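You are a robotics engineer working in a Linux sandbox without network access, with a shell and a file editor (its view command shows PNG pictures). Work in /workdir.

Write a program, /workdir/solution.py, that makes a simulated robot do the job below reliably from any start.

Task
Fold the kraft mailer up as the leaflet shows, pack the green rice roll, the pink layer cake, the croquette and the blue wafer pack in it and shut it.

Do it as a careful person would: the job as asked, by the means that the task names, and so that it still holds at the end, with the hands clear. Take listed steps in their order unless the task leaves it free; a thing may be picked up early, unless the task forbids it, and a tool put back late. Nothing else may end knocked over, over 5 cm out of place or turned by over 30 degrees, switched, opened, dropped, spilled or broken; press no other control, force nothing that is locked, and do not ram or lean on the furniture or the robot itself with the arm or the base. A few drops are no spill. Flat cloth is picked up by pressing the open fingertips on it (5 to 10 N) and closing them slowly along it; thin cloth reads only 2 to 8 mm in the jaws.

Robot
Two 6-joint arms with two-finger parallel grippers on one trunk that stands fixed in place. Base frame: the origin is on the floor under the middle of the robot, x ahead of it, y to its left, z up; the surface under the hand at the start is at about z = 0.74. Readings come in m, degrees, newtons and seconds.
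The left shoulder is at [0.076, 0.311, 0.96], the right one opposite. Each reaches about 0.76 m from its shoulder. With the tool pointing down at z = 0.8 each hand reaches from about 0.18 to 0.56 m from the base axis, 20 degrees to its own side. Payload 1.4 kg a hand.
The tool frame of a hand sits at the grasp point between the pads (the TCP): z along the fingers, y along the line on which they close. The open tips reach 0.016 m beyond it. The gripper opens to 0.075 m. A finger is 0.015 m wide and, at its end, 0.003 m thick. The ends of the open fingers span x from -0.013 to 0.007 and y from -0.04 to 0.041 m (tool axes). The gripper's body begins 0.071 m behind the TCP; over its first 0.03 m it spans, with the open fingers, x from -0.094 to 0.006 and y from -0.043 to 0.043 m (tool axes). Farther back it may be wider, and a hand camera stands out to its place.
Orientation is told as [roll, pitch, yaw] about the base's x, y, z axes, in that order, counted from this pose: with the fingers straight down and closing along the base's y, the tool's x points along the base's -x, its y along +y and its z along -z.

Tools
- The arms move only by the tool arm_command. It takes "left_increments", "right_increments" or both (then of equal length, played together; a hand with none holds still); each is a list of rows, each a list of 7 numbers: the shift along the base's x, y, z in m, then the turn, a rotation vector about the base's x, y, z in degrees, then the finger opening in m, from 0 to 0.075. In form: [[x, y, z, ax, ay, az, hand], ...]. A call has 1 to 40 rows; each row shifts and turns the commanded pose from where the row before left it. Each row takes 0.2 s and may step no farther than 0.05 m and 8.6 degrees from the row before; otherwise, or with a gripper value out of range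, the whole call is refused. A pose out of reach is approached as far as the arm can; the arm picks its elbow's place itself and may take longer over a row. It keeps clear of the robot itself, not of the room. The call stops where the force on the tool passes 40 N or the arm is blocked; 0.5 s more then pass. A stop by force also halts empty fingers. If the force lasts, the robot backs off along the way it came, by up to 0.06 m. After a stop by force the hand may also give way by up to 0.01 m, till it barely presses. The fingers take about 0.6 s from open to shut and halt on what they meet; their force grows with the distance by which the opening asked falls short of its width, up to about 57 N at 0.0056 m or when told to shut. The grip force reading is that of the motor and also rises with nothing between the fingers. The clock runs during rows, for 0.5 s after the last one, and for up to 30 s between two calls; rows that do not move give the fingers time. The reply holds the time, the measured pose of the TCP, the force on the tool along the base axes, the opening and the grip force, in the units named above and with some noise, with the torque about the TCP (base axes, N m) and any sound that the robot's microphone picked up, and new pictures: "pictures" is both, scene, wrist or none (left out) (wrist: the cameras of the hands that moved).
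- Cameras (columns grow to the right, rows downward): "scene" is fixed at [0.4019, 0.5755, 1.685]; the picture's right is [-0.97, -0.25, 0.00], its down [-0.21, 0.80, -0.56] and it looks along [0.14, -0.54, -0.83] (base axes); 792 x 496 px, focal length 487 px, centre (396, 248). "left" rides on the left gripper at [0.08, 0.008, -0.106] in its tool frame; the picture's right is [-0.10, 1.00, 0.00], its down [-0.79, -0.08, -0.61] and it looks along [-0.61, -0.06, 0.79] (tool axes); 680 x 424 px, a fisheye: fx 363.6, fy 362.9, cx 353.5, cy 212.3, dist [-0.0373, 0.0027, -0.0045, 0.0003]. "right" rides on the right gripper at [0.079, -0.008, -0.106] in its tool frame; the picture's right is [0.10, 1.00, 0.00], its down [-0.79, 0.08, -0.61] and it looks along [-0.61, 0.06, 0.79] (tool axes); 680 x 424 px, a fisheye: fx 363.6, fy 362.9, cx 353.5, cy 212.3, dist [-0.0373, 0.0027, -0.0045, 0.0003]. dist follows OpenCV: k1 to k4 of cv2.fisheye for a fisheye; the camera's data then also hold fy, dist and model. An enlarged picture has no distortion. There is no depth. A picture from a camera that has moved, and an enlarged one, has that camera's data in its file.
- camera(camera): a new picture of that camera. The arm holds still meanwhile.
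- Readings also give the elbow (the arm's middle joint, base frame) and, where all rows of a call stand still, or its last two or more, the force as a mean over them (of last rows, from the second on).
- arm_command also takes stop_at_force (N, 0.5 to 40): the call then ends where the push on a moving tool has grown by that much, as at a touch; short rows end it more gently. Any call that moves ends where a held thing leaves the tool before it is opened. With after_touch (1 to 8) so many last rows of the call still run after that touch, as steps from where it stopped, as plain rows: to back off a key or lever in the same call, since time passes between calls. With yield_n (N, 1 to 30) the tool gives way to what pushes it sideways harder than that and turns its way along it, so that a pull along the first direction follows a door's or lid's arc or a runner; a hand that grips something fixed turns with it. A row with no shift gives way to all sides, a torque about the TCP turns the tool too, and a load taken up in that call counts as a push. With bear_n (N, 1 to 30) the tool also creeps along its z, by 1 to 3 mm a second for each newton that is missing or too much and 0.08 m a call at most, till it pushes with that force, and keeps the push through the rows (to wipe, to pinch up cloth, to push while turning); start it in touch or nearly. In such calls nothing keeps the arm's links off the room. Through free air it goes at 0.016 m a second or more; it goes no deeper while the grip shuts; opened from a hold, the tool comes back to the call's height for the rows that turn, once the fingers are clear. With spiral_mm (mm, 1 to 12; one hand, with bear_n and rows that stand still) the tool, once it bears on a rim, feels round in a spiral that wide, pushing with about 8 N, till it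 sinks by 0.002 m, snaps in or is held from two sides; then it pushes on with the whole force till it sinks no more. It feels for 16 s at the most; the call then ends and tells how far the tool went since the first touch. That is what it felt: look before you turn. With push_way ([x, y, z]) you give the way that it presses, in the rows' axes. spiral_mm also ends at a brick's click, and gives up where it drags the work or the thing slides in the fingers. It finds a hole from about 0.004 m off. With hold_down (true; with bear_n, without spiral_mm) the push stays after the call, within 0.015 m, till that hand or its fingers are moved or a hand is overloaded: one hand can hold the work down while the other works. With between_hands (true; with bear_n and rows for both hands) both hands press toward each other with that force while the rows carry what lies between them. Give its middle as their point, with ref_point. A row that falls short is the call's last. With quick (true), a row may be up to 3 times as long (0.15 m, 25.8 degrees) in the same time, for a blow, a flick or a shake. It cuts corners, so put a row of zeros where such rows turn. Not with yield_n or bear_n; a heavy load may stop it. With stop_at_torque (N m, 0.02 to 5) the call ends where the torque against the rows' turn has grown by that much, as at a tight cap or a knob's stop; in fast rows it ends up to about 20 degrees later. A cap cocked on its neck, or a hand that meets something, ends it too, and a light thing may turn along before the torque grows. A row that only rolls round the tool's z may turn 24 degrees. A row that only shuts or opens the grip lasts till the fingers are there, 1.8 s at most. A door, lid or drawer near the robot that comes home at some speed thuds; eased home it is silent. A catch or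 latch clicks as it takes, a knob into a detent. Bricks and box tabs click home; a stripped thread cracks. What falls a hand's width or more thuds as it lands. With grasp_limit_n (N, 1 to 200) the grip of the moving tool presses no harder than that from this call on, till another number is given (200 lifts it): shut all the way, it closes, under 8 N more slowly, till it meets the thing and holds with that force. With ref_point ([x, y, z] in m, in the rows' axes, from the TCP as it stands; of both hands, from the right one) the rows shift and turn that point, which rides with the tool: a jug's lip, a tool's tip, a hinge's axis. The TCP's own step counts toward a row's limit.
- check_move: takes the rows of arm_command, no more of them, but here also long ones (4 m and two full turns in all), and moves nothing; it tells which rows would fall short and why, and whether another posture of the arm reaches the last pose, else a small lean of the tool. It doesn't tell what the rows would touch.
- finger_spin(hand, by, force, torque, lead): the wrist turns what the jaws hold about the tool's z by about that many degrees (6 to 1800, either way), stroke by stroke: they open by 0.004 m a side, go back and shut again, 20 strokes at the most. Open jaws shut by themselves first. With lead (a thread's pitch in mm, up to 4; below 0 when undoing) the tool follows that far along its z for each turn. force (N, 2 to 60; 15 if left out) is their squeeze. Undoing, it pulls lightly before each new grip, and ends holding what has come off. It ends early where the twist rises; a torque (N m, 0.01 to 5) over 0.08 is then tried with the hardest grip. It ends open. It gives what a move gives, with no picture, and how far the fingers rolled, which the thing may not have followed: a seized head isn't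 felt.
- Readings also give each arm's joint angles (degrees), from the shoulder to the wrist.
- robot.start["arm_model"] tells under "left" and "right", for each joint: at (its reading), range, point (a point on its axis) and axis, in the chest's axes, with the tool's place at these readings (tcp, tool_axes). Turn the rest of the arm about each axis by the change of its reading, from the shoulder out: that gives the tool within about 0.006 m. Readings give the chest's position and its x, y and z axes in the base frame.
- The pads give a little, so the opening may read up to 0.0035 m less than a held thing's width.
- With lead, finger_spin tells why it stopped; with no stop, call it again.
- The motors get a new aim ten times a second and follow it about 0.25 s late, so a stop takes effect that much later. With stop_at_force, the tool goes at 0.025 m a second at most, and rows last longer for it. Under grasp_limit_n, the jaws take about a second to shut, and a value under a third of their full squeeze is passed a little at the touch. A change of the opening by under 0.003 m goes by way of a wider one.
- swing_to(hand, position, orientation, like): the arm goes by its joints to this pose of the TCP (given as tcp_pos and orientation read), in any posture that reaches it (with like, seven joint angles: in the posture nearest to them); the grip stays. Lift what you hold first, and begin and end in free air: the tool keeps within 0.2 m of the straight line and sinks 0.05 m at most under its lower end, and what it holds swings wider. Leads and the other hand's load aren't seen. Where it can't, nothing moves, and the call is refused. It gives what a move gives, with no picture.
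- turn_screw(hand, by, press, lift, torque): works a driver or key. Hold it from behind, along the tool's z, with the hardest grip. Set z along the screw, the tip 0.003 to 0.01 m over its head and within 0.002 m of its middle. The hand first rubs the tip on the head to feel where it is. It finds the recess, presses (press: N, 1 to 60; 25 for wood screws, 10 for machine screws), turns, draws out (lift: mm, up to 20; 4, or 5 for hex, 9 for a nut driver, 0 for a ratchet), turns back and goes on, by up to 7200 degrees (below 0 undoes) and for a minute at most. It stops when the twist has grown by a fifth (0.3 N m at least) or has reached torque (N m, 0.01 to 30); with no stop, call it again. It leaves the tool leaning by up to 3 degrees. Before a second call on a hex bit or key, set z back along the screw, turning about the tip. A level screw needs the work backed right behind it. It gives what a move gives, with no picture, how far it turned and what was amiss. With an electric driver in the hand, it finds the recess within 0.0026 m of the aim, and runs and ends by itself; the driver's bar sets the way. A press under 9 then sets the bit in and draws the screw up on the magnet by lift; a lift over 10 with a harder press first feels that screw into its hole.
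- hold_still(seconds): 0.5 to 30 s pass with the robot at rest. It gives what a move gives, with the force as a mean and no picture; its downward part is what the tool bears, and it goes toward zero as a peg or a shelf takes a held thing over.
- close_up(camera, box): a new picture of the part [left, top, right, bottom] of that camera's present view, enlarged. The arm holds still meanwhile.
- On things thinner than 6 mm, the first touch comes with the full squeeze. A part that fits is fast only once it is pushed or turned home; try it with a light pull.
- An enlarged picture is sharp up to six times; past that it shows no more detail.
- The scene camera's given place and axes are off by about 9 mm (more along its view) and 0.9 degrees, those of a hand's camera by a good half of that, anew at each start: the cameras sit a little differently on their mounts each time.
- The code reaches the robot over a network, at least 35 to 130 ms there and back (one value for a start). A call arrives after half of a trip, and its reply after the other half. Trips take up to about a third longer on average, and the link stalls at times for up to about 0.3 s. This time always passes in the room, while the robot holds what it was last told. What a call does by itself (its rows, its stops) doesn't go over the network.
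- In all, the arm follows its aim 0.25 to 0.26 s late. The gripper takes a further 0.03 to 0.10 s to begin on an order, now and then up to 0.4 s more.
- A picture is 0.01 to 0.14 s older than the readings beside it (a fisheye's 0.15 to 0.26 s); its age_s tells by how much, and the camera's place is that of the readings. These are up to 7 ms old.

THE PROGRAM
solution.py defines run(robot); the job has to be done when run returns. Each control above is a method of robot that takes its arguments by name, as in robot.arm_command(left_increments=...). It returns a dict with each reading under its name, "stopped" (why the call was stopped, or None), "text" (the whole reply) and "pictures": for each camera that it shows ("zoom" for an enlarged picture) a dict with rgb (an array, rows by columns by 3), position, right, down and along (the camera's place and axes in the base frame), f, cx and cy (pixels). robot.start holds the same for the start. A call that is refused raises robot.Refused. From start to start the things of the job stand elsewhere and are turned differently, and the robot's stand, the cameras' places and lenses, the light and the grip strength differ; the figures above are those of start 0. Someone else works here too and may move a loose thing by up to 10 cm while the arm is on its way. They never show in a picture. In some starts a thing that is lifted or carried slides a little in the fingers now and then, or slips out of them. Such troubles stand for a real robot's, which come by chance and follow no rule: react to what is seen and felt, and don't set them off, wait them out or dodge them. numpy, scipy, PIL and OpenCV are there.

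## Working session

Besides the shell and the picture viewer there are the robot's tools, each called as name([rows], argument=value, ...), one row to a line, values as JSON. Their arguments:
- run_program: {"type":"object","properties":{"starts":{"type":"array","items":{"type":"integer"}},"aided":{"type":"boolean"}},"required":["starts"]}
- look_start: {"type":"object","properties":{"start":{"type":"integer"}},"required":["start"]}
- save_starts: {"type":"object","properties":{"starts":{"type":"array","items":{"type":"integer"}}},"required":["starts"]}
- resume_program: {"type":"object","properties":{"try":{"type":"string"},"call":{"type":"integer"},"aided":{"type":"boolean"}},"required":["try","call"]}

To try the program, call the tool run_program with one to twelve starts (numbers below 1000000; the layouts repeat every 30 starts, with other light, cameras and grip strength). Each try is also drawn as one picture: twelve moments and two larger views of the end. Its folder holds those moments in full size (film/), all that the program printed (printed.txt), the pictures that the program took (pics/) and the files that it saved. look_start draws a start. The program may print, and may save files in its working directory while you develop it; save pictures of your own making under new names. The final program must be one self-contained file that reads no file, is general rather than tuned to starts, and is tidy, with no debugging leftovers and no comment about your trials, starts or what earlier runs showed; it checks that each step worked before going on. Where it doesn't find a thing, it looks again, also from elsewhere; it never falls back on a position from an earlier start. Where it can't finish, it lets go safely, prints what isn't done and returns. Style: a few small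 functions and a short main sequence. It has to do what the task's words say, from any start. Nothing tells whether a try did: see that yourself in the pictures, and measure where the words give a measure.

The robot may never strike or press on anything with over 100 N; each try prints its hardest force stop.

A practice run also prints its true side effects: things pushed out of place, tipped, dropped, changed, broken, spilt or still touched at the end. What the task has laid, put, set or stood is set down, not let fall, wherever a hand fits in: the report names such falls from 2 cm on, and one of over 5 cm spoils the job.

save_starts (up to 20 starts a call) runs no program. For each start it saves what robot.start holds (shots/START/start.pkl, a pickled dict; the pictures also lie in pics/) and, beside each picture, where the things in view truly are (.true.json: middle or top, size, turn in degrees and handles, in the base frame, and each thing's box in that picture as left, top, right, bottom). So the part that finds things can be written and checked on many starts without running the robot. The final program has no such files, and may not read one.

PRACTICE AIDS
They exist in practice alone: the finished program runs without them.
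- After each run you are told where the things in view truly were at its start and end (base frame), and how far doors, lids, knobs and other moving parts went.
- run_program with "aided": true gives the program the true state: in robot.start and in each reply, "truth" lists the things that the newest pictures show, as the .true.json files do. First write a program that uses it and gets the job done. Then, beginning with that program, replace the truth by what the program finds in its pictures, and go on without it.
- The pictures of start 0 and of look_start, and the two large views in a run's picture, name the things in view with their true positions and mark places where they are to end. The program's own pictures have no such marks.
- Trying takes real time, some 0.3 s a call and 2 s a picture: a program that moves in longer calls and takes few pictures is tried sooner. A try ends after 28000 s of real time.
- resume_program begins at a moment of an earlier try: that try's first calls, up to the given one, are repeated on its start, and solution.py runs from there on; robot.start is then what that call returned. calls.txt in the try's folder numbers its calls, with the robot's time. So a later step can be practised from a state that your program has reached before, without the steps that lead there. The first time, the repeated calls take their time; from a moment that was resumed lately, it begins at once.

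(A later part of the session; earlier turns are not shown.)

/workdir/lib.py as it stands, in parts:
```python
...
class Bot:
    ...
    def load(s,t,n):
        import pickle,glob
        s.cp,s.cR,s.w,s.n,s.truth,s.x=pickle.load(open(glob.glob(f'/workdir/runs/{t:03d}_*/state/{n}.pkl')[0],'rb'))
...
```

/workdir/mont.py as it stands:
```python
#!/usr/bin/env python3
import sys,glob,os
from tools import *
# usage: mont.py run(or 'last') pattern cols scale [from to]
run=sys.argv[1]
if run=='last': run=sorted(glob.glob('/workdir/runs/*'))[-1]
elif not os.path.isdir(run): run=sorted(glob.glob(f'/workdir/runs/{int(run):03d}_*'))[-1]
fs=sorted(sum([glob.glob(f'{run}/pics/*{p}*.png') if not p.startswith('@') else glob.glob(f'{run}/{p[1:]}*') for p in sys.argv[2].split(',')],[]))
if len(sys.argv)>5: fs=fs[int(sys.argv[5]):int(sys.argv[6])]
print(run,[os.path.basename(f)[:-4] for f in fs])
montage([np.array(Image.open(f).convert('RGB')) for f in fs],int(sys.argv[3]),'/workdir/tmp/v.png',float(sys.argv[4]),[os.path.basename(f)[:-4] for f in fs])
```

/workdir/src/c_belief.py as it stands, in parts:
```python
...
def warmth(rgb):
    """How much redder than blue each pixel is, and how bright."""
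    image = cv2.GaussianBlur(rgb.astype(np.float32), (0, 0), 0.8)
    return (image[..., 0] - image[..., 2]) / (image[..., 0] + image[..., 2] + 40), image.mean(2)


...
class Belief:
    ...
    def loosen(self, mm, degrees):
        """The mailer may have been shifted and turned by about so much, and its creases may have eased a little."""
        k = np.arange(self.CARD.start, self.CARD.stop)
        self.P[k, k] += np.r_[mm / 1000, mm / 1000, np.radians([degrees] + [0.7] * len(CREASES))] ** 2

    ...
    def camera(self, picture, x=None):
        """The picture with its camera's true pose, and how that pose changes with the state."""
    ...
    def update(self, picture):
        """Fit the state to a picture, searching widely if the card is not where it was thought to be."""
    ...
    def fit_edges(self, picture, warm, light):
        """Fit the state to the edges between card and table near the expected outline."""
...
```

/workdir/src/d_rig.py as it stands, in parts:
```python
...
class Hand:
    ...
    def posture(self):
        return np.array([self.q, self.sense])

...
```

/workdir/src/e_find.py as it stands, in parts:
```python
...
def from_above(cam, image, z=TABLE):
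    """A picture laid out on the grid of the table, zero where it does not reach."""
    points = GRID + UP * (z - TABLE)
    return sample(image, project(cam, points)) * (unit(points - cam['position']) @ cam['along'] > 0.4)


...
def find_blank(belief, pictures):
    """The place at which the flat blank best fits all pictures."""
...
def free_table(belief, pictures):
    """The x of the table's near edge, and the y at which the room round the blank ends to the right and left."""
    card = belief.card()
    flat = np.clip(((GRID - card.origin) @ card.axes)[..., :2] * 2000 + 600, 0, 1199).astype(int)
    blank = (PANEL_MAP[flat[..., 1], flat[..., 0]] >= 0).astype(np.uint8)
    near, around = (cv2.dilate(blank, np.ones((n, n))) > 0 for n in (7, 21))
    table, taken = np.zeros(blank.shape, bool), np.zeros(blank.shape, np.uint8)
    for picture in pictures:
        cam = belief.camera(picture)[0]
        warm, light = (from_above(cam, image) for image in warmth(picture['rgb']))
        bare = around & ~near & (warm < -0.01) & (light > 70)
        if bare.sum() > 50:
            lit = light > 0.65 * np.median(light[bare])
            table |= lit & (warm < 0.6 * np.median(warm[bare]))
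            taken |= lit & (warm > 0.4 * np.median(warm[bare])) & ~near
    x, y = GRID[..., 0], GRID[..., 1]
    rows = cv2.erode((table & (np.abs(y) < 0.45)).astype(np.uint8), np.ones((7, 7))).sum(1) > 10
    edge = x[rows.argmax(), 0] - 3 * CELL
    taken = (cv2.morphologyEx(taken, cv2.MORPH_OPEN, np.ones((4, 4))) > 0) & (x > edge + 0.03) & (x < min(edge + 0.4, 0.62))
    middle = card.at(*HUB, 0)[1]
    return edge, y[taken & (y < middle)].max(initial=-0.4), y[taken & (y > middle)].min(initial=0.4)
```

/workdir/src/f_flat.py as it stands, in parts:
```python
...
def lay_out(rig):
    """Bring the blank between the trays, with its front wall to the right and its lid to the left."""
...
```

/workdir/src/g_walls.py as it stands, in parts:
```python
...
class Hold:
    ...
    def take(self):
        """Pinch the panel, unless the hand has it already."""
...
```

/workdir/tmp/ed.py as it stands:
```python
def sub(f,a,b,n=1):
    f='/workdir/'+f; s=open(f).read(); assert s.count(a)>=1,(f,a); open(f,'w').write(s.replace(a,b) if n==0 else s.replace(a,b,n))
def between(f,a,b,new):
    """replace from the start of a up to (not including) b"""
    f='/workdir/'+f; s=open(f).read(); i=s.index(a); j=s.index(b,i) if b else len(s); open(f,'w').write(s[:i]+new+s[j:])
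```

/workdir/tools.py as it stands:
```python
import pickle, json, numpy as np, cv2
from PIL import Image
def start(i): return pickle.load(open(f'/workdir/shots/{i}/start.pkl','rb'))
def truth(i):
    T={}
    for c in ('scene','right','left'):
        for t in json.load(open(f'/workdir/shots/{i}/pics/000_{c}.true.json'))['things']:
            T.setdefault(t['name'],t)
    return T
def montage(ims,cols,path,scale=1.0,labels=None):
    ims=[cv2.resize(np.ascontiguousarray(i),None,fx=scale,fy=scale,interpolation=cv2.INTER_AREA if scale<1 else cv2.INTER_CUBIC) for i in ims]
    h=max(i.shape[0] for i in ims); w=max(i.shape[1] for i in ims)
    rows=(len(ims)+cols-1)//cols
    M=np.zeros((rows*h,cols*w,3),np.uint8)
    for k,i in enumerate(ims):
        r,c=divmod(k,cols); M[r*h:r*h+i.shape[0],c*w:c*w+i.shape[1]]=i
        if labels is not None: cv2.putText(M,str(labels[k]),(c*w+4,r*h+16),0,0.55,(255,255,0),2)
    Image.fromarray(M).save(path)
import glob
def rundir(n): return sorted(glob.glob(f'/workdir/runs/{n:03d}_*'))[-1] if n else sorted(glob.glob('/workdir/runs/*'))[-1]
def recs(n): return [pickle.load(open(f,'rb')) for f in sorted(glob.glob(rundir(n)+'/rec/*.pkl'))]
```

run_program(starts=[0,8,22,29], aided=true)

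```text
start 0: the program ran to its end; ended at 344 s after 168 calls; force stops 4, the hardest at 50 N; side effects: none; picture: runs/075_start0/film.png
truly, at the start (base frame, m): kraft mailer middle [0.464, -0.024, 0.741], turned 63.0 degrees; green rice roll middle [0.519, 0.379, 0.754], turned -67.0 degrees; kraft mailer inside top [0.461, -0.022, 0.742], turned 63.0 degrees; pink layer cake middle [0.595, 0.405, 0.754], turned -76.0 degrees; croquette middle [0.605, -0.408, 0.754], turned 52.0 degrees; blue wafer pack middle [0.539, -0.363, 0.753], turned 61.0 degrees; kraft mailer left wall top middle [0.394, -0.163, 0.741], turned to 0.0 degrees (shut 90.0, open 0.0); kraft mailer left inner wall middle [0.379, -0.193, 0.741], turned to 0.0 degrees (shut 90.0, open 0.0); kraft mailer left outer wall middle [0.409, -0.134, 0.741], turned to -0.0 degrees (shut 90.0, open 0.0); kraft mailer left back ear middle [0.335, -0.087, 0.741], turned to 0.0 degrees (shut 90.0, open 0.0); kraft mailer left front ear middle [0.491, -0.166, 0.741], turned to -0.0 degrees (shut 90.0, open 0.0); kraft mailer left lid wing middle [0.257, -0.039, 0.741], turned to 0.0 degrees (shut 90.0, open 0.0); kraft mailer back wall middle [0.385, 0.016, 0.741], turned to -0.0 degrees (shut 90.0, open 0.0); kraft mailer front wall middle [0.544, -0.064, 0.741], turned to 0.0 degrees (shut 90.0, open 0.0); kraft mailer lid middle [0.306, 0.056, 0.741], turned to -0.0 degrees (shut 90.0, open 0.0); snack tray middle [0.557, 0.392, 0.745], turned -71.0 degrees
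truly, at the end (base frame, m): kraft mailer middle [0.456, -0.036, 0.744], turned -94.0 degrees; green rice roll middle [0.519, 0.379, 0.754], turned -67.0 degrees; kraft mailer inside top [0.46, -0.037, 0.745], turned -94.0 degrees; pink layer cake middle [0.595, 0.405, 0.754], turned -76.0 degrees; croquette middle [0.61, -0.413, 0.754], turned 50.0 degrees; blue wafer pack middle [0.547, -0.364, 0.753], turned 59.0 degrees; kraft mailer left front ear middle [0.387, 0.084, 0.769], turned to -10.3 degrees (shut 90.0, open 0.0); kraft mailer right front ear middle [0.367, -0.144, 0.767], turned to -17.3 degrees (shut 90.0, open 0.0); kraft mailer right inner wall middle [0.442, -0.225, 0.745], turned to 0.8 degrees (shut 90.0, open 0.0); kraft mailer left inner wall middle [0.47, 0.152, 0.744], turned to 0.0 degrees (shut 90.0, open 0.0); kraft mailer right wall top middle [0.444, -0.192, 0.744], turned to 0.8 degrees (shut 90.0, open 0.0); kraft mailer left wall top middle [0.468, 0.119, 0.744], turned to 0.4 degrees (shut 90.0, open 0.0); kraft mailer right outer wall middle [0.447, -0.159, 0.744], turned to 0.1 degrees (shut 90.0, open 0.0); kraft mailer left outer wall middle [0.465, 0.086, 0.744], turned to 0.2 degrees (shut 90.0, open 0.0); kraft mailer right back ear middle [0.51, -0.133, 0.78], turned to 84.1 degrees (shut 90.0, open 0.0); kraft mailer right lid wing middle [0.592, -0.154, 0.825], turned to 0.3 degrees (shut 90.0, open 0.0)
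truly, parts that move: kraft mailer left wall top turns from 90 (shut) to 0 (open) degrees: 0 at the start, -0.4 to 0.6 on the way, 0.4 at the end; kraft mailer left inner wall turns from 90 (shut) to 0 (open) degrees: 0 at the start, -0.4 to 0.1 on the way, 0 at the end; kraft mailer left outer wall turns from 90 (shut) to 0 (open) degrees: -0 at the start, -0.6 to 1.3 on the way, 0.2 at the end; kraft mailer left back ear turns from 90 (shut) to 0 (open) degrees: 0 at the start, -18.9 to 1.1 on the way, -3.4 at the end; kraft mailer left front ear turns from 90 (shut) to 0 (open) degrees: -0 at the start, -26.7 to 0.4 on the way, -10.3 at the end; kraft mailer left lid wing turns from 90 (shut) to 0 (open) degrees: 0 at the start, -0.6 to 0.8 on the way, -0.5 at the end; kraft mailer back wall turns from 90 (shut) to 0 (open) degrees: -0 at the start, -0 to 146.2 on the way, 47.2 at the end; kraft mailer front wall turns from 90 (shut) to 0 (open) degrees: 0 at the start, 0 to 150.8 on the way, 54.4 at the end
FAILED right_wall the back wall could not be held upright

start 8: the program ran to its end; ended at 380 s after 207 calls; force stops 0; side effects: none; picture: runs/075_start8/film.png
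truly, at the start (base frame, m): kraft mailer middle [0.48, -0.253, 0.741], turned 55.0 degrees; green rice roll middle [0.423, 0.206, 0.754], turned -32.0 degrees; kraft mailer inside top [0.477, -0.251, 0.742], turned 55.0 degrees; pink layer cake middle [0.47, 0.27, 0.754], turned -41.0 degrees; croquette middle [0.525, -0.572, 0.754], turned 71.0 degrees; blue wafer pack middle [0.448, -0.55, 0.753], turned 80.0 degrees; kraft mailer tuck flap middle [0.266, -0.103, 0.741], turned to -0.0 degrees (shut 90.0, open 0.0); kraft mailer right lid wing middle [0.396, -0.063, 0.741], turned to 0.0 degrees (shut 90.0, open 0.0); kraft mailer lid middle [0.335, -0.151, 0.741], turned to -0.0 degrees (shut 90.0, open 0.0); kraft mailer right back ear middle [0.475, -0.109, 0.741], turned to 0.0 degrees (shut 90.0, open 0.0); kraft mailer left inner wall middle [0.371, -0.408, 0.741], turned to 0.0 degrees (shut 90.0, open 0.0); kraft mailer left lid wing middle [0.273, -0.238, 0.741], turned to 0.0 degrees (shut 90.0, open 0.0); kraft mailer back wall middle [0.407, -0.202, 0.741], turned to -0.0 degrees (shut 90.0, open 0.0); snack tray middle [0.486, -0.561, 0.745], turned 74.0 degrees; snack tray middle [0.446, 0.238, 0.745], turned -36.0 degrees; kraft mailer left wall top middle [0.39, -0.381, 0.741], turned to 0.0 degrees (shut 90.0, open 0.0)
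truly, at the end (base frame, m): kraft mailer middle [0.379, -0.202, 0.741], turned 8.0 degrees; green rice roll middle [0.423, 0.206, 0.754], turned -32.0 degrees; kraft mailer inside top [0.378, -0.198, 0.742], turned 8.0 degrees; pink layer cake middle [0.47, 0.27, 0.754], turned -41.0 degrees; croquette middle [0.525, -0.572, 0.754], turned 71.0 degrees; blue wafer pack middle [0.448, -0.55, 0.753], turned 80.0 degrees; kraft mailer tuck flap middle [0.341, 0.057, 0.741], turned to -0.0 degrees (shut 90.0, open 0.0); kraft mailer lid middle [0.353, -0.027, 0.741], turned to 0.0 degrees (shut 90.0, open 0.0); kraft mailer right lid wing middle [0.459, -0.01, 0.741], turned to 0.7 degrees (shut 90.0, open 0.0); kraft mailer left lid wing middle [0.247, -0.041, 0.741], turned to 0.8 degrees (shut 90.0, open 0.0); kraft mailer back wall middle [0.366, -0.114, 0.741], turned to -0.0 degrees (shut 90.0, open 0.0); kraft mailer front wall middle [0.392, -0.29, 0.741], turned to 0.4 degrees (shut 90.0, open 0.0); snack tray middle [0.486, -0.561, 0.745], turned 74.0 degrees; kraft mailer left front ear middle [0.278, -0.305, 0.741], turned to 0.3 degrees (shut 90.0, open 0.0); kraft mailer right back ear middle [0.48, -0.099, 0.741], turned to 0.4 degrees (shut 90.0, open 0.0); snack tray middle [0.446, 0.238, 0.745], turned -36.0 degrees
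truly, parts that move: kraft mailer tuck flap turns from 90 (shut) to 0 (open) degrees: -0 at the start, -0 to 0.8 on the way, -0 at the end; kraft mailer right lid wing turns from 90 (shut) to 0 (open) degrees: 0 at the start, 0 to 1.3 on the way, 0.7 at the end; kraft mailer lid turns from 90 (shut) to 0 (open) degrees: -0 at the start, -0.4 to 2.3 on the way, 0 at the end; kraft mailer right back ear turns from 90 (shut) to 0 (open) degrees: 0 at the start, 0 to 1.1 on the way, 0.4 at the end; kraft mailer left inner wall turns from 90 (shut) to 0 (open) degrees: 0 at the start, -0.1 to 0 on the way, -0.1 at the end; kraft mailer left lid wing turns from 90 (shut) to 0 (open) degrees: 0 at the start, 0 to 1.1 on the way, 0.8 at the end; kraft mailer back wall turns from 90 (shut) to 0 (open) degrees: -0 at the start, -0.1 to 1.3 on the way, -0 at the end; kraft mailer left wall top turns from 90 (shut) to 0 (open) degrees: 0 at the start, -0.1 to 0 on the way, -0.1 at the end
FAILED raise_back the back wall could not be lifted off the table

start 22: the program ran to its end; ended at 400 s after 198 calls; force stops 0; side effects: snack tray a was pushed out of place; picture: runs/075_start22/film.png
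truly, at the start (base frame, m): kraft mailer middle [0.468, 0.099, 0.741], turned -78.0 degrees; green rice roll middle [0.594, 0.393, 0.754], turned -104.0 degrees; kraft mailer inside top [0.472, 0.1, 0.742], turned -78.0 degrees; pink layer cake middle [0.67, 0.368, 0.754], turned -113.0 degrees; croquette middle [0.533, -0.3, 0.754], turned 156.0 degrees; blue wafer pack middle [0.504, -0.375, 0.753], turned 165.0 degrees; snack tray middle [0.519, -0.337, 0.745], turned 159.0 degrees; kraft mailer left inner wall middle [0.43, 0.285, 0.741], turned to 0.0 degrees (shut 90.0, open 0.0); kraft mailer left wall top middle [0.437, 0.253, 0.741], turned to 0.0 degrees (shut 90.0, open 0.0); kraft mailer left front ear middle [0.359, 0.195, 0.741], turned to -0.0 degrees (shut 90.0, open 0.0); kraft mailer left outer wall middle [0.444, 0.22, 0.741], turned to -0.0 degrees (shut 90.0, open 0.0)
truly, at the end (base frame, m): kraft mailer middle [0.415, 0.194, 0.741], turned -84.0 degrees; green rice roll middle [0.611, 0.467, 0.754], turned -114.0 degrees; kraft mailer inside top [0.419, 0.195, 0.742], turned -84.0 degrees; pink layer cake middle [0.681, 0.43, 0.754], turned -124.0 degrees; croquette middle [0.533, -0.3, 0.754], turned 156.0 degrees; kraft mailer left lid wing middle [0.498, 0.311, 0.855], turned to 0.3 degrees (shut 90.0, open 0.0); kraft mailer left inner wall middle [0.394, 0.382, 0.741], turned to 0.0 degrees (shut 90.0, open 0.0); kraft mailer right inner wall middle [0.435, 0.006, 0.742], turned to 0.9 degrees (shut 90.0, open 0.0); kraft mailer left wall top middle [0.398, 0.35, 0.741], turned to 0.0 degrees (shut 90.0, open 0.0); kraft mailer right lid wing middle [0.522, 0.099, 0.855], turned to 0.4 degrees (shut 90.0, open 0.0); kraft mailer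 left front ear middle [0.374, 0.28, 0.77], turned to 88.7 degrees (shut 90.0, open 0.0); kraft mailer right wall top middle [0.432, 0.039, 0.741], turned to 0.9 degrees (shut 90.0, open 0.0); kraft mailer right front ear middle [0.393, 0.102, 0.77], turned to 90.0 degrees (shut 90.0, open 0.0); kraft mailer left outer wall middle [0.401, 0.317, 0.741], turned to 0.2 degrees (shut 90.0, open 0.0); kraft mailer left back ear middle [0.474, 0.316, 0.767], turned to -10.6 degrees (shut 90.0, open 0.0); kraft mailer right outer wall middle [0.428, 0.072, 0.741], turned to 0.0 degrees (shut 90.0, open 0.0)
truly, parts that move: kraft mailer left inner wall turns from 90 (shut) to 0 (open) degrees: 0 at the start, -0.1 to 0.1 on the way, 0 at the end; kraft mailer left wall top turns from 90 (shut) to 0 (open) degrees: 0 at the start, -0.2 to 0.4 on the way, 0 at the end; kraft mailer left front ear turns from 90 (shut) to 0 (open) degrees: -0 at the start, -79.7 to 172 on the way, 88.7 at the end; kraft mailer left outer wall turns from 90 (shut) to 0 (open) degrees: -0 at the start, -0 to 0.3 on the way, 0.2 at the end; kraft mailer left back ear turns from 90 (shut) to 0 (open) degrees: 0 at the start, -29.2 to 0.7 on the way, -10.6 at the end; kraft mailer front wall turns from 90 (shut) to 0 (open) degrees: 0 at the start, 0 to 164.2 on the way, 91.7 at the end; kraft mailer right inner wall turns from 90 (shut) to 0 (open) degrees: 0 at the start, 0 to 1.3 on the way, 0.9 at the end; kraft mailer back wall turns from 90 (shut) to 0 (open) degrees: -0 at the start, -0 to 150.8 on the way, 71.6 at the end
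FAILED right_wall the fingers did not catch the right wall

start 29: the program ran to its end; ended at 290 s after 130 calls; force stops 0; side effects: none; picture: runs/075_start29/film.png
truly, at the start (base frame, m): kraft mailer middle [0.375, -0.038, 0.741], turned -103.0 degrees; green rice roll middle [0.408, 0.37, 0.754], turned 106.0 degrees; kraft mailer inside top [0.379, -0.039, 0.742], turned -103.0 degrees; pink layer cake middle [0.33, 0.353, 0.754], turned 97.0 degrees; croquette middle [0.596, -0.406, 0.754], turned -125.0 degrees; blue wafer pack middle [0.664, -0.449, 0.753], turned -116.0 degrees; kraft mailer left front ear middle [0.315, 0.093, 0.741], turned to -0.0 degrees (shut 90.0, open 0.0); kraft mailer left wall top middle [0.41, 0.114, 0.741], turned to 0.0 degrees (shut 90.0, open 0.0); kraft mailer left outer wall middle [0.402, 0.082, 0.741], turned to -0.0 degrees (shut 90.0, open 0.0); kraft mailer left inner wall middle [0.417, 0.146, 0.741], turned to 0.0 degrees (shut 90.0, open 0.0); kraft mailer front wall middle [0.289, -0.019, 0.741], turned to 0.0 degrees (shut 90.0, open 0.0); kraft mailer left back ear middle [0.486, 0.055, 0.741], turned to 0.0 degrees (shut 90.0, open 0.0); kraft mailer back wall middle [0.462, -0.058, 0.741], turned to -0.0 degrees (shut 90.0, open 0.0); snack tray middle [0.369, 0.361, 0.745], turned 102.0 degrees; kraft mailer right front ear middle [0.264, -0.131, 0.741], turned to -0.0 degrees (shut 90.0, open 0.0); kraft mailer right inner wall middle [0.333, -0.223, 0.741], turned to 0.0 degrees (shut 90.0, open 0.0)
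truly, at the end (base frame, m): kraft mailer middle [0.525, -0.025, 0.741], turned -58.0 degrees; green rice roll middle [0.408, 0.37, 0.754], turned 106.0 degrees; kraft mailer inside top [0.528, -0.023, 0.742], turned -58.0 degrees; pink layer cake middle [0.33, 0.353, 0.754], turned 97.0 degrees; croquette middle [0.596, -0.406, 0.754], turned -125.0 degrees; blue wafer pack middle [0.664, -0.449, 0.753], turned -116.0 degrees; snack tray middle [0.369, 0.361, 0.745], turned 102.0 degrees; kraft mailer left inner wall middle [0.424, 0.135, 0.741], turned to -0.1 degrees (shut 90.0, open 0.0); kraft mailer left lid wing middle [0.547, 0.115, 0.82], turned to 1.5 degrees (shut 90.0, open 0.0); kraft mailer left wall top middle [0.441, 0.107, 0.741], turned to -0.0 degrees (shut 90.0, open 0.0); kraft mailer right front ear middle [0.513, -0.169, 0.748], turned to 0.1 degrees (shut 90.0, open 0.0); kraft mailer left outer wall middle [0.459, 0.079, 0.741], turned to 0.1 degrees (shut 90.0, open 0.0); kraft mailer front wall middle [0.45, -0.072, 0.748], turned to 12.8 degrees (shut 90.0, open 0.0); kraft mailer left back ear middle [0.535, 0.118, 0.753], turned to 0.4 degrees (shut 90.0, open 0.0); kraft mailer left front ear middle [0.39, 0.026, 0.748], turned to 0.4 degrees (shut 90.0, open 0.0); kraft mailer tuck flap middle [0.595, 0.019, 0.898], turned to -38.5 degrees (shut 90.0, open 0.0)
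truly, parts that move: kraft mailer left front ear turns from 90 (shut) to 0 (open) degrees: -0 at the start, -0 to 0.4 on the way, 0.4 at the end; kraft mailer left wall top turns from 90 (shut) to 0 (open) degrees: 0 at the start, -0.1 to 0.4 on the way, -0 at the end; kraft mailer left outer wall turns from 90 (shut) to 0 (open) degrees: -0 at the start, -0 to 0.3 on the way, 0.1 at the end; kraft mailer left inner wall turns from 90 (shut) to 0 (open) degrees: 0 at the start, -0.1 to 0 on the way, -0.1 at the end; kraft mailer front wall turns from 90 (shut) to 0 (open) degrees: 0 at the start, 0 to 71 on the way, 12.8 at the end; kraft mailer left back ear turns from 90 (shut) to 0 (open) degrees: 0 at the start, 0 to 0.6 on the way, 0.4 at the end; kraft mailer back wall turns from 90 (shut) to 0 (open) degrees: -0 at the start, -0 to 56.8 on the way, 23.2 at the end; kraft mailer right front ear turns from 90 (shut) to 0 (open) degrees: -0 at the start, -0.4 to 0.3 on the way, 0.1 at the end
FAILED turn_round the mailer could not be turned round
```

```bash
cd /workdir; cut -c1-210 runs/075_start0/log.txt | sed -n '10,70p'
```

```text
off [ 15.1 -51.8   0. ] -23.0
20 l 85/280 0.99 E(427,-87,3) T-E(-3,3,-0)
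20 r 161/285 0.99 E(426,-86,3) T-E(-2,2,-0)
20 s 153/283 0.65>0.67 E(426,-87,3) T-E(-2,3,-0)
off [-6.9 12.7  0. ] -3.2
== crease_front 20
25 r 162/285 0.99 E(426,-88,3) T-E(-1,3,-0)
scoop 1
31 r 93/158 0.94 E(426,-88,3) T-E(-1,3,-0) front 36/35
== raise_back 33
39 l 112/155 0.95 E(422,-84,5) T-E(3,3,-1) front 30/35
scoop 1
45 l 133/168 0.95 E(420,-82,4) T-E(5,-0,-0)
scoop 1
51 l 124/164 0.95 E(422,-82,5) T-E(3,-1,-1) back 12/11
54 peek E(422,-82,5) T-E(3,-1,-1) back 146/11 lid -7/-1 beL -19/0 beR -19/0 | tip [-4. 17. 23.] aim [ 0. 14. 12.] F [-2.  5.  8.]
59 l 81/229 0.99 E(422,-84,5) T-E(2,1,-1) back 85/84 lid -0/-0 beL -7/-7 beR -7/-5
60 r 58/150 1.00 E(422,-84,5) T-E(2,1,-1)
== turn_round 60
67 l 165/286 0.98 E(440,2,-75) T-E(4,1,-1) front 89/90 back 79/80
71 r 226/294 0.98 E(440,7,-74) T-E(4,-4,-2)
72 l 204/288 0.98 E(442,5,-75) T-E(2,-2,-1)
78 r 236/351 0.97 E(426,5,-90) T-E(1,-2,0) tilt1
== raise_front 78
  ! 84 stopped in row 11 (right hand): the force on the tool passed its limit at 40 N (the readings are from after the stop); the commanded pose is now the measured one stopped in row 11 (right hand): the force
86 peek E(426,5,-90) T-E(6,-2,-2) front 144/90 back 75/78 feL -10/1 feR -10/0 | tip [-67.  -7.  36.] aim [-67.  -7.  36.] F [-0.  1.  1.]
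88 l 54/204 0.83>0.97 JUMP {'x': 8, 'yaw': -6, 'front': 71} E(438,2,-98) T-E(4,1,1) front 84/156 feL -4/-28 feR -4/-10
  MISS 88 left 0.061 [ 24.  91.   5.  88.  56. -71.]
  MISS 89 left 0.172 [ 21.  95.   5.  88.  51. -78.]
  ! 90 stopped in row 2 (left hand): the force on the tool passed its limit at 40 N (the readings are from after the stop); the commanded pose is now the measured one stopped in row 2 (left hand): the force on 
== right_ears 93
94 r 70/277 0.35>0.90 JUMP {'x': 30, 'yaw': 15, 'front': -38, 'back': -30, 'front ear L': 64, 'front ear R': -4, 'wing R': 15} E(497,-1,-91) T-E(-4,-10,-0) tilt10 front 35/37 back 70/49 feL -16/43 feR -14/-12
97 peek E(497,-1,-91) T-E(-2,-2,2) tilt25 front 16/37 back 28/49 feL -16/43 beR 166/-8 oR 10/0 wR 0/19 | tip [46. 51. 15.] aim [51. 65. 17.] F [ 4. -5.  4.]
99 r 52/253 0.81>0.90 JUMP {'lid': -15, 'back ear L': 34, 'outer L': 30, 'wing L': 15, 'top R': 8, 'wing R': -64} E(490,-2,-90) T-E(2,-7,-1) tilt22 front 19/39 feL -16/43 oL -0/34 beR 85/86 oR 4/0 tR 2/9
102 peek E(490,-2,-90) T-E(8,17,2) tilt17 front 28/39 feL -16/43 oL -0/34 feR -51/-13 | tip [ 92. -72.  24.] aim [ 51. -70.  27.] F [10.  6. 10.]
104 r 55/245 0.90>0.92 E(488,0,-92) T-E(-3,-7,-0) tilt19 front 25/39 feL -16/43 oL -0/35 feR -29/86
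== left_ears 106
107 l 77/324 0.18>0.71 JUMP {'x': 45, 'back': -30, 'lid': -4, 'tuck': -49, 'inner L': 15, 'wing L': -90} E(536,2,-91) T-E(-36,-10,-1) tilt46 front 42/90 back 46/10 feL -16/43 iL -0/17 feR -29/86 oR 1/-0
108 r 128/332 0.64>0.77 JUMP {'back ear L': -38, 'outer L': -34, 'inner L': -23, 'outer R': -90, 'wing R': -41} E(527,-12,-89) T-E(-27,4,-3) tilt46 front 42/91 back 46/11 feL -16/43 iL -0/-16 feR -29/86 oR 1/-9
113 l 108/308 0.57>0.94 JUMP {'x': -30, 'y': 15, 'yaw': -6, 'front': -45, 'back': 34, 'front ear L': -53, 'back ear L': 8, 'top L': 15, 'front ear R': 30} E(491,4,-94) T-E(-2,2,0) tilt6 lid -1/-8 feR -27/115 oR
  ! 114 stopped in row 12 (left hand): the force on the tool passed its limit at 40 N (the readings are from after the stop); the commanded pose is now the measured one stopped in row 12 (left hand): the force 
116 peek E(491,4,-94) T-E(-4,-17,-4) tilt10 back 28/42 beL -1/-4 tL -0/13 wL -1/-72 feR -26/115 oR 0/-90 | tip [-54.  69.  12.] aim [-51.  69.  16.] F [-2. -7.  3.]
118 l 78/314 0.84>0.89 JUMP {'yaw': -2, 'front ear L': 19, 'inner L': 15, 'wing L': -11} E(493,1,-95) T-E(-7,-14,-2) tilt6 back 38/50 beL -2/86 tL -0/14 feR -26/115 oR 0/-90
121 peek E(493,1,-95) T-E(-14,-14,-2) tilt3 back 40/50 feL -15/4 tL -0/14 feR -15/115 oR 0/-90 | tip [-50. -80.  17.] aim [-51. -67.  29.] F [2. 6. 0.]
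123 l 50/294 0.85>0.88 E(489,2,-95) T-E(-10,-15,-2) tilt5 feL -15/86 tL -0/14 feR -20/113 oR 0/-90
== right_wall 123
130 r 86/287 0.36>0.86 JUMP {'x': -30, 'y': -30, 'yaw': 6, 'front': -30, 'back': -45, 'outer L': -11, 'top L': -4, 'outer R': 30, 'wing R': 23} E(462,-18,-95) T-E(12,7,-3) tilt1 front 49/53 feL -3/85 beL -2/90 
RETRY right_wall the back wall could not be held upright
  MISS 131 right 0.006 [ 18.  10.  81.  88.  90. -73.]
  MISS 132 right 0.042 [ 17.  12.  73.  88.  90. -73.]
134 l 97/292 0.81>0.87 JUMP {'inner L': 4, 'wing L': 34, 'outer R': 45} E(473,-19,-96) T-E(-1,1,0) tilt3 feL -11/85 feR -18/112 wR 0/-54
135 r 127/290 0.93 E(471,-19,-96) T-E(1,1,0) tilt3 feL -11/83 feR -18/112 wR 0/-55
136 s 115/304 0.77>0.80 E(469,-16,-96) T-E(3,-2,-0) tilt3 feL -11/83 feR -18/110
  MISS 139 left 0.049 [25. 65. 25. 84. 91.  5.]
  MISS 140 left 0.034 [25. 70. 25. 78. 90. 19.]
  MISS 141 left 0.030 [25. 75. 25. 77. 90. 19.]
  MISS 142 left 0.017 [25. 75. 25. 75. 91. 19.]
146 r 120/284 0.60>0.92 JUMP {'front': -41, 'back': -30, 'lid': -8, 'tuck': -49, 'front ear L': 4, 'inner R': 4, 'wing R': 8} E(460,-17,-97) T-E(4,1,-0) tilt1 back 46/56 feL -3/88 beL -3/90 wL -0/-47
RETRY right_wall the back wall could not be held upright
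  MISS 147 right 0.010 [ 15.  10.  81.  88.  90. -75.]
  MISS 148 right 0.046 [ 15.  11.  72.  88.  90. -75.]
```

```bash
cd /workdir; cut -c1-210 runs/075_start29/log.txt | head -45; echo; cut -c1-210 runs/075_start8/log.txt | head -40
```

```text
== lay_out 0
4 l 217/284 0.69 E(374,-38,-104) T-E(1,-0,1)
4 r 232/282 0.79 E(377,-38,-103) T-E(-2,0,-0)
4 s 131/282 0.49 E(377,-39,-103) T-E(-2,1,-0)
table 0.216 [-0.168, 0.272] 0.052
off [-52.  103.2   0. ] 102.8
12 l 207/282 0.95 E(327,45,-86) T-E(-3,1,0)
12 r 162/282 0.97 E(327,46,-86) T-E(-3,0,0)
12 s 117/282 0.86 E(326,46,-86) T-E(-2,0,0)
off [-2.2  2.4  0. ] 86.2
20 l 190/282 0.95 E(342,6,-42) T-E(-3,1,1)
20 r 152/284 0.98 E(341,6,-42) T-E(-2,1,1)
20 s 132/282 0.84 E(341,6,-42) T-E(-2,1,1)
off [  1.3 -25.6   0. ] 41.8
28 l 167/279 0.95 E(371,-51,-8) T-E(-3,1,0)
28 r 196/285 0.98 E(371,-50,-8) T-E(-3,0,0)
28 s 101/283 0.81>0.83 E(371,-51,-8) T-E(-3,1,0)
off [ 0.9 17.3  0. ] 8.4
36 l 165/281 0.94 E(376,-34,-2) T-E(-3,2,0)
36 r 205/284 0.98 E(376,-34,-2) T-E(-3,2,0)
36 s 126/284 0.85 E(376,-34,-2) T-E(-3,2,-0)
off [ 2.3 -0.1  0. ] 1.9
== crease_front 36
41 r 152/285 0.98 E(378,-36,-2) T-E(-3,1,0)
scoop 1
47 r 88/159 0.98 E(378,-37,-2) T-E(-3,2,0) front 34/32
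== raise_back 49
55 l 117/157 0.89 E(379,-34,-1) T-E(-2,5,0) front 29/32
scoop 1
61 l 120/165 0.95 E(379,-33,-2) T-E(-2,3,1) back 10/13
64 peek E(379,-33,-2) T-E(-2,3,1) back 55/13 lid 149/0 tuck -70/2 wL -9/1 wR -9/-0 | tip [ 1. -0. 17.] aim [ 0. 14. 12.] F [-2. -1.  6.]
69 l 91/225 0.79>0.94 JUMP {'x': -4, 'y': 34, 'yaw': -6, 'front': 11, 'back ear L': 23, 'outer L': 49, 'outer R': 4, 'wing R': 15} E(379,-0,-2) T-E(-2,-29,1) front 29/43 back 28/79 lid 95/-3 tuck -39/2 oL 0/49 
70 r 27/162 0.61>0.96 JUMP {'y': -30, 'yaw': 3, 'front': -75, 'front ear R': 38, 'back ear R': -15} E(378,-29,-0) T-E(-1,-0,-1) front 29/-26 back 28/79 lid 95/-3 tuck -39/2 oL 0/49 feR 0/35 wR 1/15
== turn_round 70
  MISS 70 right 0.146 [ -3. 106.  23.  88.  11. -80.]
  ! 71 stopped in row 8 (right hand): the arm was blocked (hand on something outside); the commanded pose is now the measured one the right forearm leant on something, up to 16 N | stopped in row 8 (right hand)
  MISS 71 right 0.018 [  1.  84.  59.  88.   9. -62.]
  ! 72 stopped in row 3 (right hand): the arm was blocked (forearm on something outside); the commanded pose is now the measured one the right forearm leant on something, up to 37 N | hardest press of base, tru
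  ! 73  the right forearm leant on something, up to 5 N | hardest press of base, trunk or arm so far: 34 N
  MISS 73 right 0.011 [33. 82. 18. 88. 88. 21.]
  ! 74  the right wrist leant on something, up to 6 N | hardest press of base, trunk or arm so far: 34 N
  MISS 74 right 0.115 [ 43.  86.  25.  80. 114.  41.]
  ! 75  hardest press of base, trunk or arm so far: 34 N
  MISS 75 right 0.095 [ 41.  82.  25.  80. 107.  34.]
  ! 76  hardest press of base, trunk or arm so far: 34 N

== lay_out 0
4 l 82/283 0.35 E(478,-259,55) T-E(2,6,-0)
4 r 150/205 0.73 E(480,-255,56) T-E(-0,2,-1)
4 s 189/283 0.55 E(478,-257,55) T-E(2,4,0)
table 0.26 [-0.4, 0.04] -0.18
off [-51.9  45.3   0. ] -55.0
12 l 114/282 0.91 E(400,-213,35) T-E(3,7,-0)
12 r 152/284 0.98 E(401,-209,35) T-E(2,3,-0)
12 s 54/282 0.83 E(401,-208,35) T-E(2,2,-0)
off [ 11.4 -48.    0. ] -35.0
20 l 79/277 0.90 E(386,-287,4) T-E(4,2,0)
20 r 168/283 0.97 E(388,-286,4) T-E(2,1,0)
20 s 94/283 0.88 E(387,-285,4) T-E(3,0,0)
off [-3.8 19.6  0. ] -3.8
== crease_front 20
  MISS 20 left 0.008 [48. 78. 22. 40. 64. 62.]
  MISS 21 left 0.004 [48. 89. 11. 41. 64. 61.]
  MISS 22 left 0.004 [48. 94. 10. 36. 64. 61.]
  MISS 23 left 0.005 [48. 96.  9. 36. 64. 61.]
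  ! 24 stopped in row 4 (left hand): the arm was blocked; the commanded pose is now the measured one stopped in row 4 (left hand): the arm was blocked; the commanded pose is now the measured one
25 r 145/283 1.00 E(389,-287,4) T-E(3,-1,-1)
scoop 12
scoop 26
scoop 31
scoop 31
scoop 34
scoop 36
scoop 28
scoop 30
45 r 65/173 0.50>0.62 JUMP {'x': -4, 'y': 38, 'front': -15, 'back': 23, 'outer R': 4} E(389,-244,5) T-E(-0,-3,0) back 0/18
scoop 9
51 r 58/170 0.70>0.78 JUMP {'x': -4, 'y': 30, 'front': -15, 'back': 4, 'outer R': 4} E(386,-209,6) T-E(0,-0,0) back -0/17
scoop 7
57 r 34/168 0.95 E(386,-209,6) T-E(-2,16,-0) front 0/24 back -0/17
scoop 6
63 r 33/168 0.95 E(385,-209,6) T-E(-1,17,-0) front 0/26 back -0/17
  MISS 63 right 0.018 [-28.  63.  49.  88.  59. -40.]
== raise_back 65
71 l 119/177 0.74>0.91 JUMP {'x': -4, 'y': 8, 'yaw': -2, 'front': -19, 'back': -30, 'lid': 15, 'tuck': 8, 'wing R': 23} E(383,-194,7) T-E(2,3,0) back 0/-9 lid -0/12
scoop 30
```

```bash
cd /workdir; cut -c1-210 runs/075_start22/log.txt | head -90
```

```text
== lay_out 0
4 l 245/276 0.56 E(474,101,-77) T-E(-6,-2,-1)
4 r 193/284 0.32 E(470,100,-79) T-E(-2,-1,1)
4 s 170/282 0.18 E(470,98,-79) T-E(-2,1,1)
table 0.312 [0.056, 0.308] 0.182
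off [-112.7   73.3    0. ] 79.0
12 l 179/282 0.94 E(391,157,-64) T-E(-4,1,1)
12 r 110/285 0.99 E(391,157,-64) T-E(-4,1,1)
12 s 126/257 0.57>0.59 E(389,157,-64) T-E(-2,1,1)
off [-26.9  -0.1   0. ] 63.7
20 l 161/263 0.97 E(415,157,-24) T-E(-2,0,1)
20 r 89/279 0.99 E(415,157,-24) T-E(-2,-0,1)
20 s 119/259 0.62 E(415,157,-24) T-E(-2,0,1)
off [-25.1 -56.2   0. ] 23.7
28 l 158/281 0.96 E(408,75,-1) T-E(-1,2,1)
28 r 141/283 0.99 E(408,76,-1) T-E(-1,1,1)
28 s 105/277 0.57>0.59 E(408,76,-1) T-E(-1,1,1)
off [ 3.5 20.3  0. ] 0.8
36 l 169/283 0.96 E(413,115,1) T-E(-2,1,1)
36 r 117/282 0.98 E(412,115,1) T-E(-1,1,1)
36 s 80/247 0.58 E(412,115,1) T-E(-1,1,1)
off [  0.8 -19.2   0. ] -1.3
== crease_front 36
41 r 85/281 0.98 E(414,114,1) T-E(-2,1,1)
scoop 42
scoop 3
49 r 87/160 0.99 E(412,112,0) T-E(-1,6,1) front 36/36
== raise_back 51
57 l 117/157 0.99 E(410,119,1) T-E(3,5,1) front 34/36
scoop 0
63 l 118/165 0.96 E(410,118,2) T-E(4,5,0) back 9/13
  MISS 63 left 0.004 [-27.  46.  67.  88.  53. -33.]
  ! 64  the right forearm leant on something, up to 7 N
66 peek E(410,118,2) T-E(4,5,0) back 151/13 lid -14/0 beL -29/-0 beR -29/0 | tip [-1. 13. 27.] aim [-0. 14. 12.] F [-3.  3. 10.]
  ! 67  the right forearm leant on something, up to 8 N
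71 l 47/239 0.82 E(411,118,2) T-E(3,5,0) back 90/89 lid 1/2 beR -14/-11
72 r 76/161 1.00 E(411,119,2) T-E(3,4,0)
== turn_round 72
  MISS 75 right 0.011 [37. 76. 25. 73. 83. 36.]
  MISS 76 right 0.054 [43. 77. 25. 77. 99. 42.]
  MISS 77 right 0.030 [40. 75. 25. 77. 90. 38.]
79 l 109/283 0.87 E(440,185,-69) T-E(-2,9,1) tilt4 front 88/83 back 84/87
  MISS 79 right 0.021 [ 49.  62.  53.  62.  92. 118.]
  MISS 80 right 0.029 [ 53.  44.  92.  23. 102. 118.]
  MISS 81 right 0.008 [ 54.  31.  94.  35. 102. 118.]
83 r 179/280 0.99 E(432,193,-64) T-E(2,5,1) beL -14/-14
84 l 159/280 0.90 E(432,194,-64) T-E(2,4,1)
  MISS 84 left 0.012 [ 48. -22. 175. -15. 118. -36.]
  MISS 85 left 0.011 [ 45. -11. 175. -28. 116. -39.]
90 r 229/345 0.99 E(424,188,-90) T-E(1,5,1) tilt1
== raise_front 90
98 peek E(424,188,-90) T-E(2,8,-0) front 164/90 back 75/83 feL -80/-1 feR -80/0 | tip [-68.   0.  21.] aim [-66.   5.  25.] F [ 1. -6. 15.]
100 l 97/227 0.99 E(423,190,-90) T-E(3,6,0) front 97/96 back 75/83 feL -45/-42 feR -45/-46
== right_ears 105
106 r 217/330 0.98 E(424,189,-90) T-E(2,7,0) front 90/91 lid -2/-4
109 peek E(424,189,-90) T-E(3,11,2) back 70/78 beR 172/-14 | tip [53. 53. 18.] aim [51. 50. 17.] F [ 4. -5.  1.]
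111 r 163/332 0.98 E(424,191,-90) T-E(3,9,2) beR 89/88
114 peek E(424,191,-90) T-E(2,9,1) beL -10/-13 feR 172/-45 | tip [ 50. -49.  24.] aim [ 51. -44.  27.] F [ 7. -4.  1.]
116 r 160/277 1.00 E(425,193,-90) T-E(1,7,1) feR 90/85
== left_ears 118
119 l 201/311 0.89 E(424,193,-90) T-E(2,7,1)
120 r 164/275 0.99 E(425,194,-90) T-E(1,6,1)
125 l 183/314 0.89 E(427,194,-91) T-E(1,5,1)
  MISS 125 left 0.017 [ -21.   16.  100.   59.   74. -118.]
  MISS 126 left 0.073 [ -17.   39.  110.   25.   46. -118.]
128 peek E(427,194,-91) T-E(1,4,1) | tip [-53.  58.  20.] aim [-51.  54.  18.] F [ 0. -4.  2.]
  MISS 128 left 0.024 [  -7.   31.  124.    9.   48. -118.]
130 l 127/240 0.91 E(427,194,-91) T-E(1,4,1) beL -10/86
  MISS 130 left 0.092 [ -24.   23.  115.   45.   49. -118.]
133 peek E(427,194,-91) T-E(4,2,1) feL 172/-44 beL -10/86 | tip [-51. -46.  27.] aim [-51. -45.  27.] F [-0. -0.  0.]
135 l 100/205 0.92 E(428,192,-91) T-E(3,5,1) feL 89/85 beL -10/86
== right_wall 135
142 r 185/315 0.87>0.96 JUMP {'lid': -30, 'tuck': 49} E(420,188,-88) T-E(2,8,1) back 71/87 lid -0/-27 feL 92/84 beL -10/90
RETRY right_wall the fingers did not catch the right wall
152 l 111/266 0.80>0.82 E(413,192,-86) T-E(2,3,1) feL 89/84 beL -10/90
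153 r 179/293 0.95 E(414,191,-86) T-E(1,4,1) beL -10/90
154 s 96/275 0.74 E(414,190,-86) T-E(1,5,1) beL -10/90
164 r 167/315 0.96 E(416,187,-86) T-E(2,8,1) back 71/88 lid -0/-30 beL -10/90
RETRY right_wall the fingers did not catch the right wall
174 l 117/265 0.81>0.83 E(413,190,-84) T-E(3,4,0) beL -11/90
175 r 179/292 0.96 E(413,190,-84) T-E(3,4,0) beL -11/90
176 s 104/273 0.75 E(414,190,-84) T-E(2,4,0) beL -11/90
186 r 185/306 0.95 E(417,188,-85) T-E(3,7,1) back 72/89 lid -0/-33 beL -11/90
RETRY right_wall the fingers did not catch the right wall
196 l 145/266 0.83 E(413,191,-84) T-E(2,3,0) feL 89/81 beL -11/90
197 r 196/292 0.97 E(412,191,-84) T-E(3,3,0) feL 89/81 beL -11/90
198 s 138/274 0.77 E(412,190,-84) T-E(3,4,0) feL 89/81 beL -11/90
FAILED the fingers did not catch the right wall
```

```bash
cd /workdir; python3 - <<'EOF'
import pickle,numpy as np
for st in (0,22):
  for n in range(78 if st==0 else 90,87 if st==0 else 99):
    r=pickle.load(open(f'runs/075_start{st}/rec/{n:04d}.pkl','rb'))
    if 'left_tcp_pos' in r and r['call']!='camera': print(st,n,r['call'],[k[0]+str(len(v)) for k,v in r['kw'].items() if 'incr' in k],'L',r['left_tcp_pos'],r['left_wrist_force'],'R',r['right_tcp_pos'],r['right_wrist_force'])
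EOF
cat t17.py; python3 mont.py runs/075_start0 @ov/0078,@ov/0086,@ov/0088 3 0.75
```

```text
0 79 arm_command ['l6'] L [0.3683, 0.0659, 0.7982] [-2.1, 1.4, 1.1] R [0.3622, -0.2468, 0.9701] [0.3, 0.1, -0.9]
0 80 arm_command ['r6'] L [0.3683, 0.0659, 0.7982] [-1.2, 1.2, 0.6] R [0.4456, -0.0595, 0.853] [1.1, 0.2, 0.9]
0 81 arm_command ['r2'] L [0.3681, 0.0657, 0.7982] [-2.8, 1.0, 0.9] R [0.4436, -0.061, 0.7597] [-4.3, -1.1, 1.7]
0 82 arm_command ['r5'] L [0.3682, 0.0658, 0.7981] [-1.7, 0.8, 0.7] R [0.4423, -0.0593, 0.7587] [-0.9, -1.4, 9.3]
0 83 arm_command ['r3'] L [0.3682, 0.0658, 0.7981] [-2.2, 0.8, -0.2] R [0.4411, -0.0604, 0.7574] [1.3, -0.5, 17.9]
0 84 arm_command ['l11'] L [0.4192, 0.0709, 0.7984] [1.4, -0.8, 1.2] R [0.4451, -0.0582, 0.7604] [0.1, 0.5, 0.8]
0 85 hold_still [] L [0.4192, 0.0706, 0.7986] [0.6, 0.1, 0.9] R [0.4448, -0.0582, 0.7601] [-0.4, -0.4, 0.9]
22 91 arm_command ['l6'] L [0.3635, 0.2623, 0.7949] [-0.7, -1.4, -2.8] R [0.3634, -0.0574, 0.9651] [0.8, 0.5, 0.7]
22 92 arm_command ['r6'] L [0.3634, 0.262, 0.7948] [1.7, -0.8, -0.4] R [0.4425, 0.1374, 0.8581] [8.5, 7.8, 0.8]
22 93 arm_command ['r2'] L [0.3634, 0.2619, 0.7948] [1.6, -0.2, -0.4] R [0.4382, 0.1343, 0.7677] [-7.8, -8.6, 1.5]
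22 94 arm_command ['r5'] L [0.364, 0.2633, 0.7946] [0.5, -0.1, -0.8] R [0.438, 0.137, 0.7663] [-4.6, -4.6, 6.3]
22 95 arm_command ['r3'] L [0.364, 0.2632, 0.7946] [1.4, 0.3, 0.9] R [0.4371, 0.136, 0.7628] [-2.5, -2.4, 17.0]
22 96 arm_command ['l11'] L [0.4204, 0.2695, 0.7801] [-11.8, 0.4, 23.3] R [0.4382, 0.1362, 0.7625] [-0.2, 0.1, 16.2]
22 97 hold_still [] L [0.4226, 0.27, 0.7741] [-5.7, -0.8, 14.9] R [0.4382, 0.1362, 0.7627] [0.2, -0.7, 16.1]
from dev import *
from tools import *
import sys
d='/workdir/runs/072_start3'
rig,_,_=pickle.load(open(d+'/ck/lay_out.pkl','rb')); rig.take(pickle.load(open(d+'/rec/0001.pkl','rb')))
pics=[]
for n,c in ((2,'left'),(3,'right'),(4,'scene')):
    p=dict(pickle.load(open(d+f'/rec/{n:04d}.pkl','rb'))['pictures'][c],camera=c)
    if c in HANDS: p['posture']=rig.hands[c].posture()
    pics.append(p)
b=rig.belief; b.x[b.CARD][:3]=find_blank(b,pics)[0]; b.loosen(12,3)
for p in pics: b.update(p)
print(free_table(b,pics)); ims=[]
for p in pics:
    cam=b.camera(p)[0]; w,l=(from_above(cam,i) for i in warmth(p['rgb']))
    ims+= [np.dstack([from_above(cam,p['rgb'][...,k]) for k in range(3)]).astype(np.uint8)[::-1,::-1], cv2.applyColorMap(np.clip(128+w*700,0,255).astype(np.uint8),cv2.COLORMAP_JET)[::-1,::-1,::-1]]
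montage(ims,2,'tmp/v.png',1.6)
runs/075_start0 ['0078_right', '0086_peek', '0088_left']
```

View /workdir/tmp/v.png

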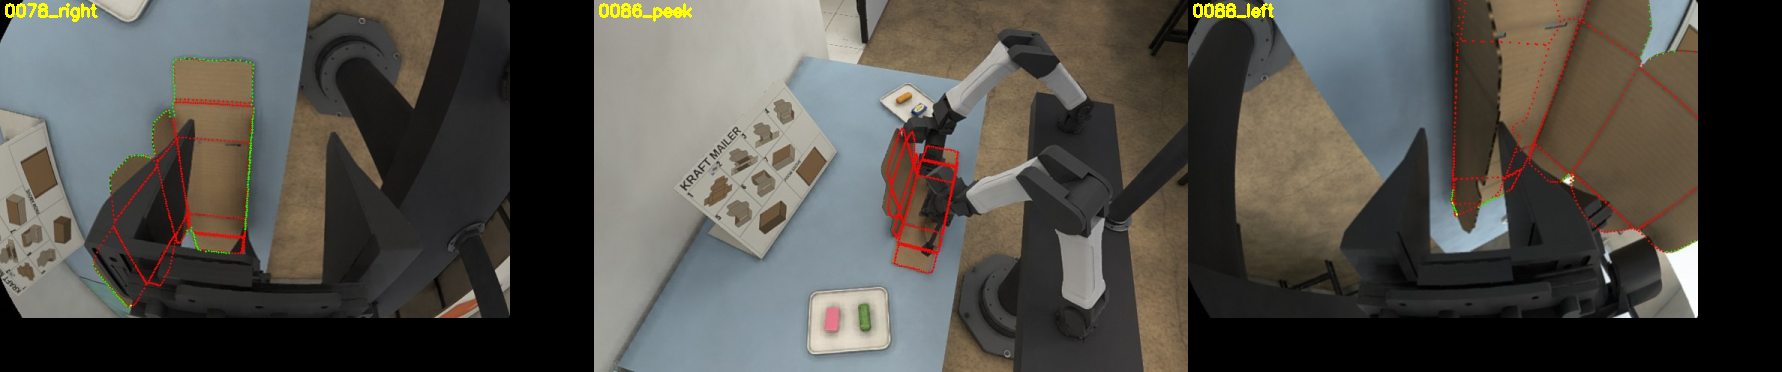

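```bash
cd /workdir; python3 - <<'EOF'
import sys; sys.path.insert(0,'tmp')
from ed import *
sub('src/e_find.py',"taken = (cv2.morphologyEx(taken, cv2.MORPH_OPEN, np.ones((4, 4))) > 0) & (x > edge + 0.03) & (x < min(edge + 0.4, 0.62))",
"taken = (cv2.morphologyEx(taken & ~table, cv2.MORPH_OPEN, np.ones((4, 4))) > 0) & (x > edge + 0.03) & (x < min(edge + 0.4, 0.62))\n    global DBG; DBG = taken, table  #D")
EOF
cat > t17.py <<'EOF'
import dev
from dev import *
from tools import *
import sys
ims=[]
for d in sys.argv[1:]:
    d='/workdir/runs/'+d
    rig,_,_=pickle.load(open(d+'/ck/lay_out.pkl','rb')); rig.take(pickle.load(open(d+'/rec/0001.pkl','rb')))
    pics=[]; T={}
    for n,c in ((2,'left'),(3,'right'),(4,'scene')):
        r=pickle.load(open(d+f'/rec/{n:04d}.pkl','rb')); p=dict(r['pictures'][c],camera=c)
        T.update({t['name']+str(t['centre'][1]>0):t for t in r['truth'] if 'tray' in t['name']})
        if c in HANDS: p['posture']=rig.hands[c].posture()
        pics.append(p)
    b=rig.belief; b.table_edge=0.1; b.x[b.CARD][:3]=find_blank(b,pics); b.loosen(12,3)
    for p in pics: b.fit_edges(p,*warmth(p['rgb']))
    ext=[round(t['centre'][1]-np.sign(t['centre'][1])*(abs(t['size'][0]*np.sin(np.radians(t['yaw'])))+abs(t['size'][1]*np.cos(np.radians(t['yaw']))))/2,3) for t in T.values()]
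    print(d[-12:],np.round(free_table(b,pics),3).tolist(),ext)
    for p in pics:
        cam=b.camera(p)[0]
        ims+= [np.dstack([from_above(cam,p['rgb'][...,k]) for k in range(3)]).astype(np.uint8)[::-1,::-1]]
    ims.append((np.dstack([dev.DBG[0],0*dev.DBG[0],dev.DBG[1]])*255).astype(np.uint8)[::-1,::-1])
montage(ims,4,'tmp/v.png',1.1)
EOF
python3 t17.py 075_start0 075_start8 075_start22 075_start29 072_start3
```

```text
s/075_start0 [0.316, -0.276, 0.292] [np.float64(0.289)]
s/075_start8 [0.26, -0.4, 0.116] [np.float64(0.113)]
/075_start22 [0.308, -0.224, 0.308] [np.float64(-0.217)]
/075_start29 [0.216, -0.312, 0.276] [np.float64(0.267)]
s/072_start3 [0.16, -0.216, 0.316] [np.float64(-0.206), np.float64(0.306)]
```

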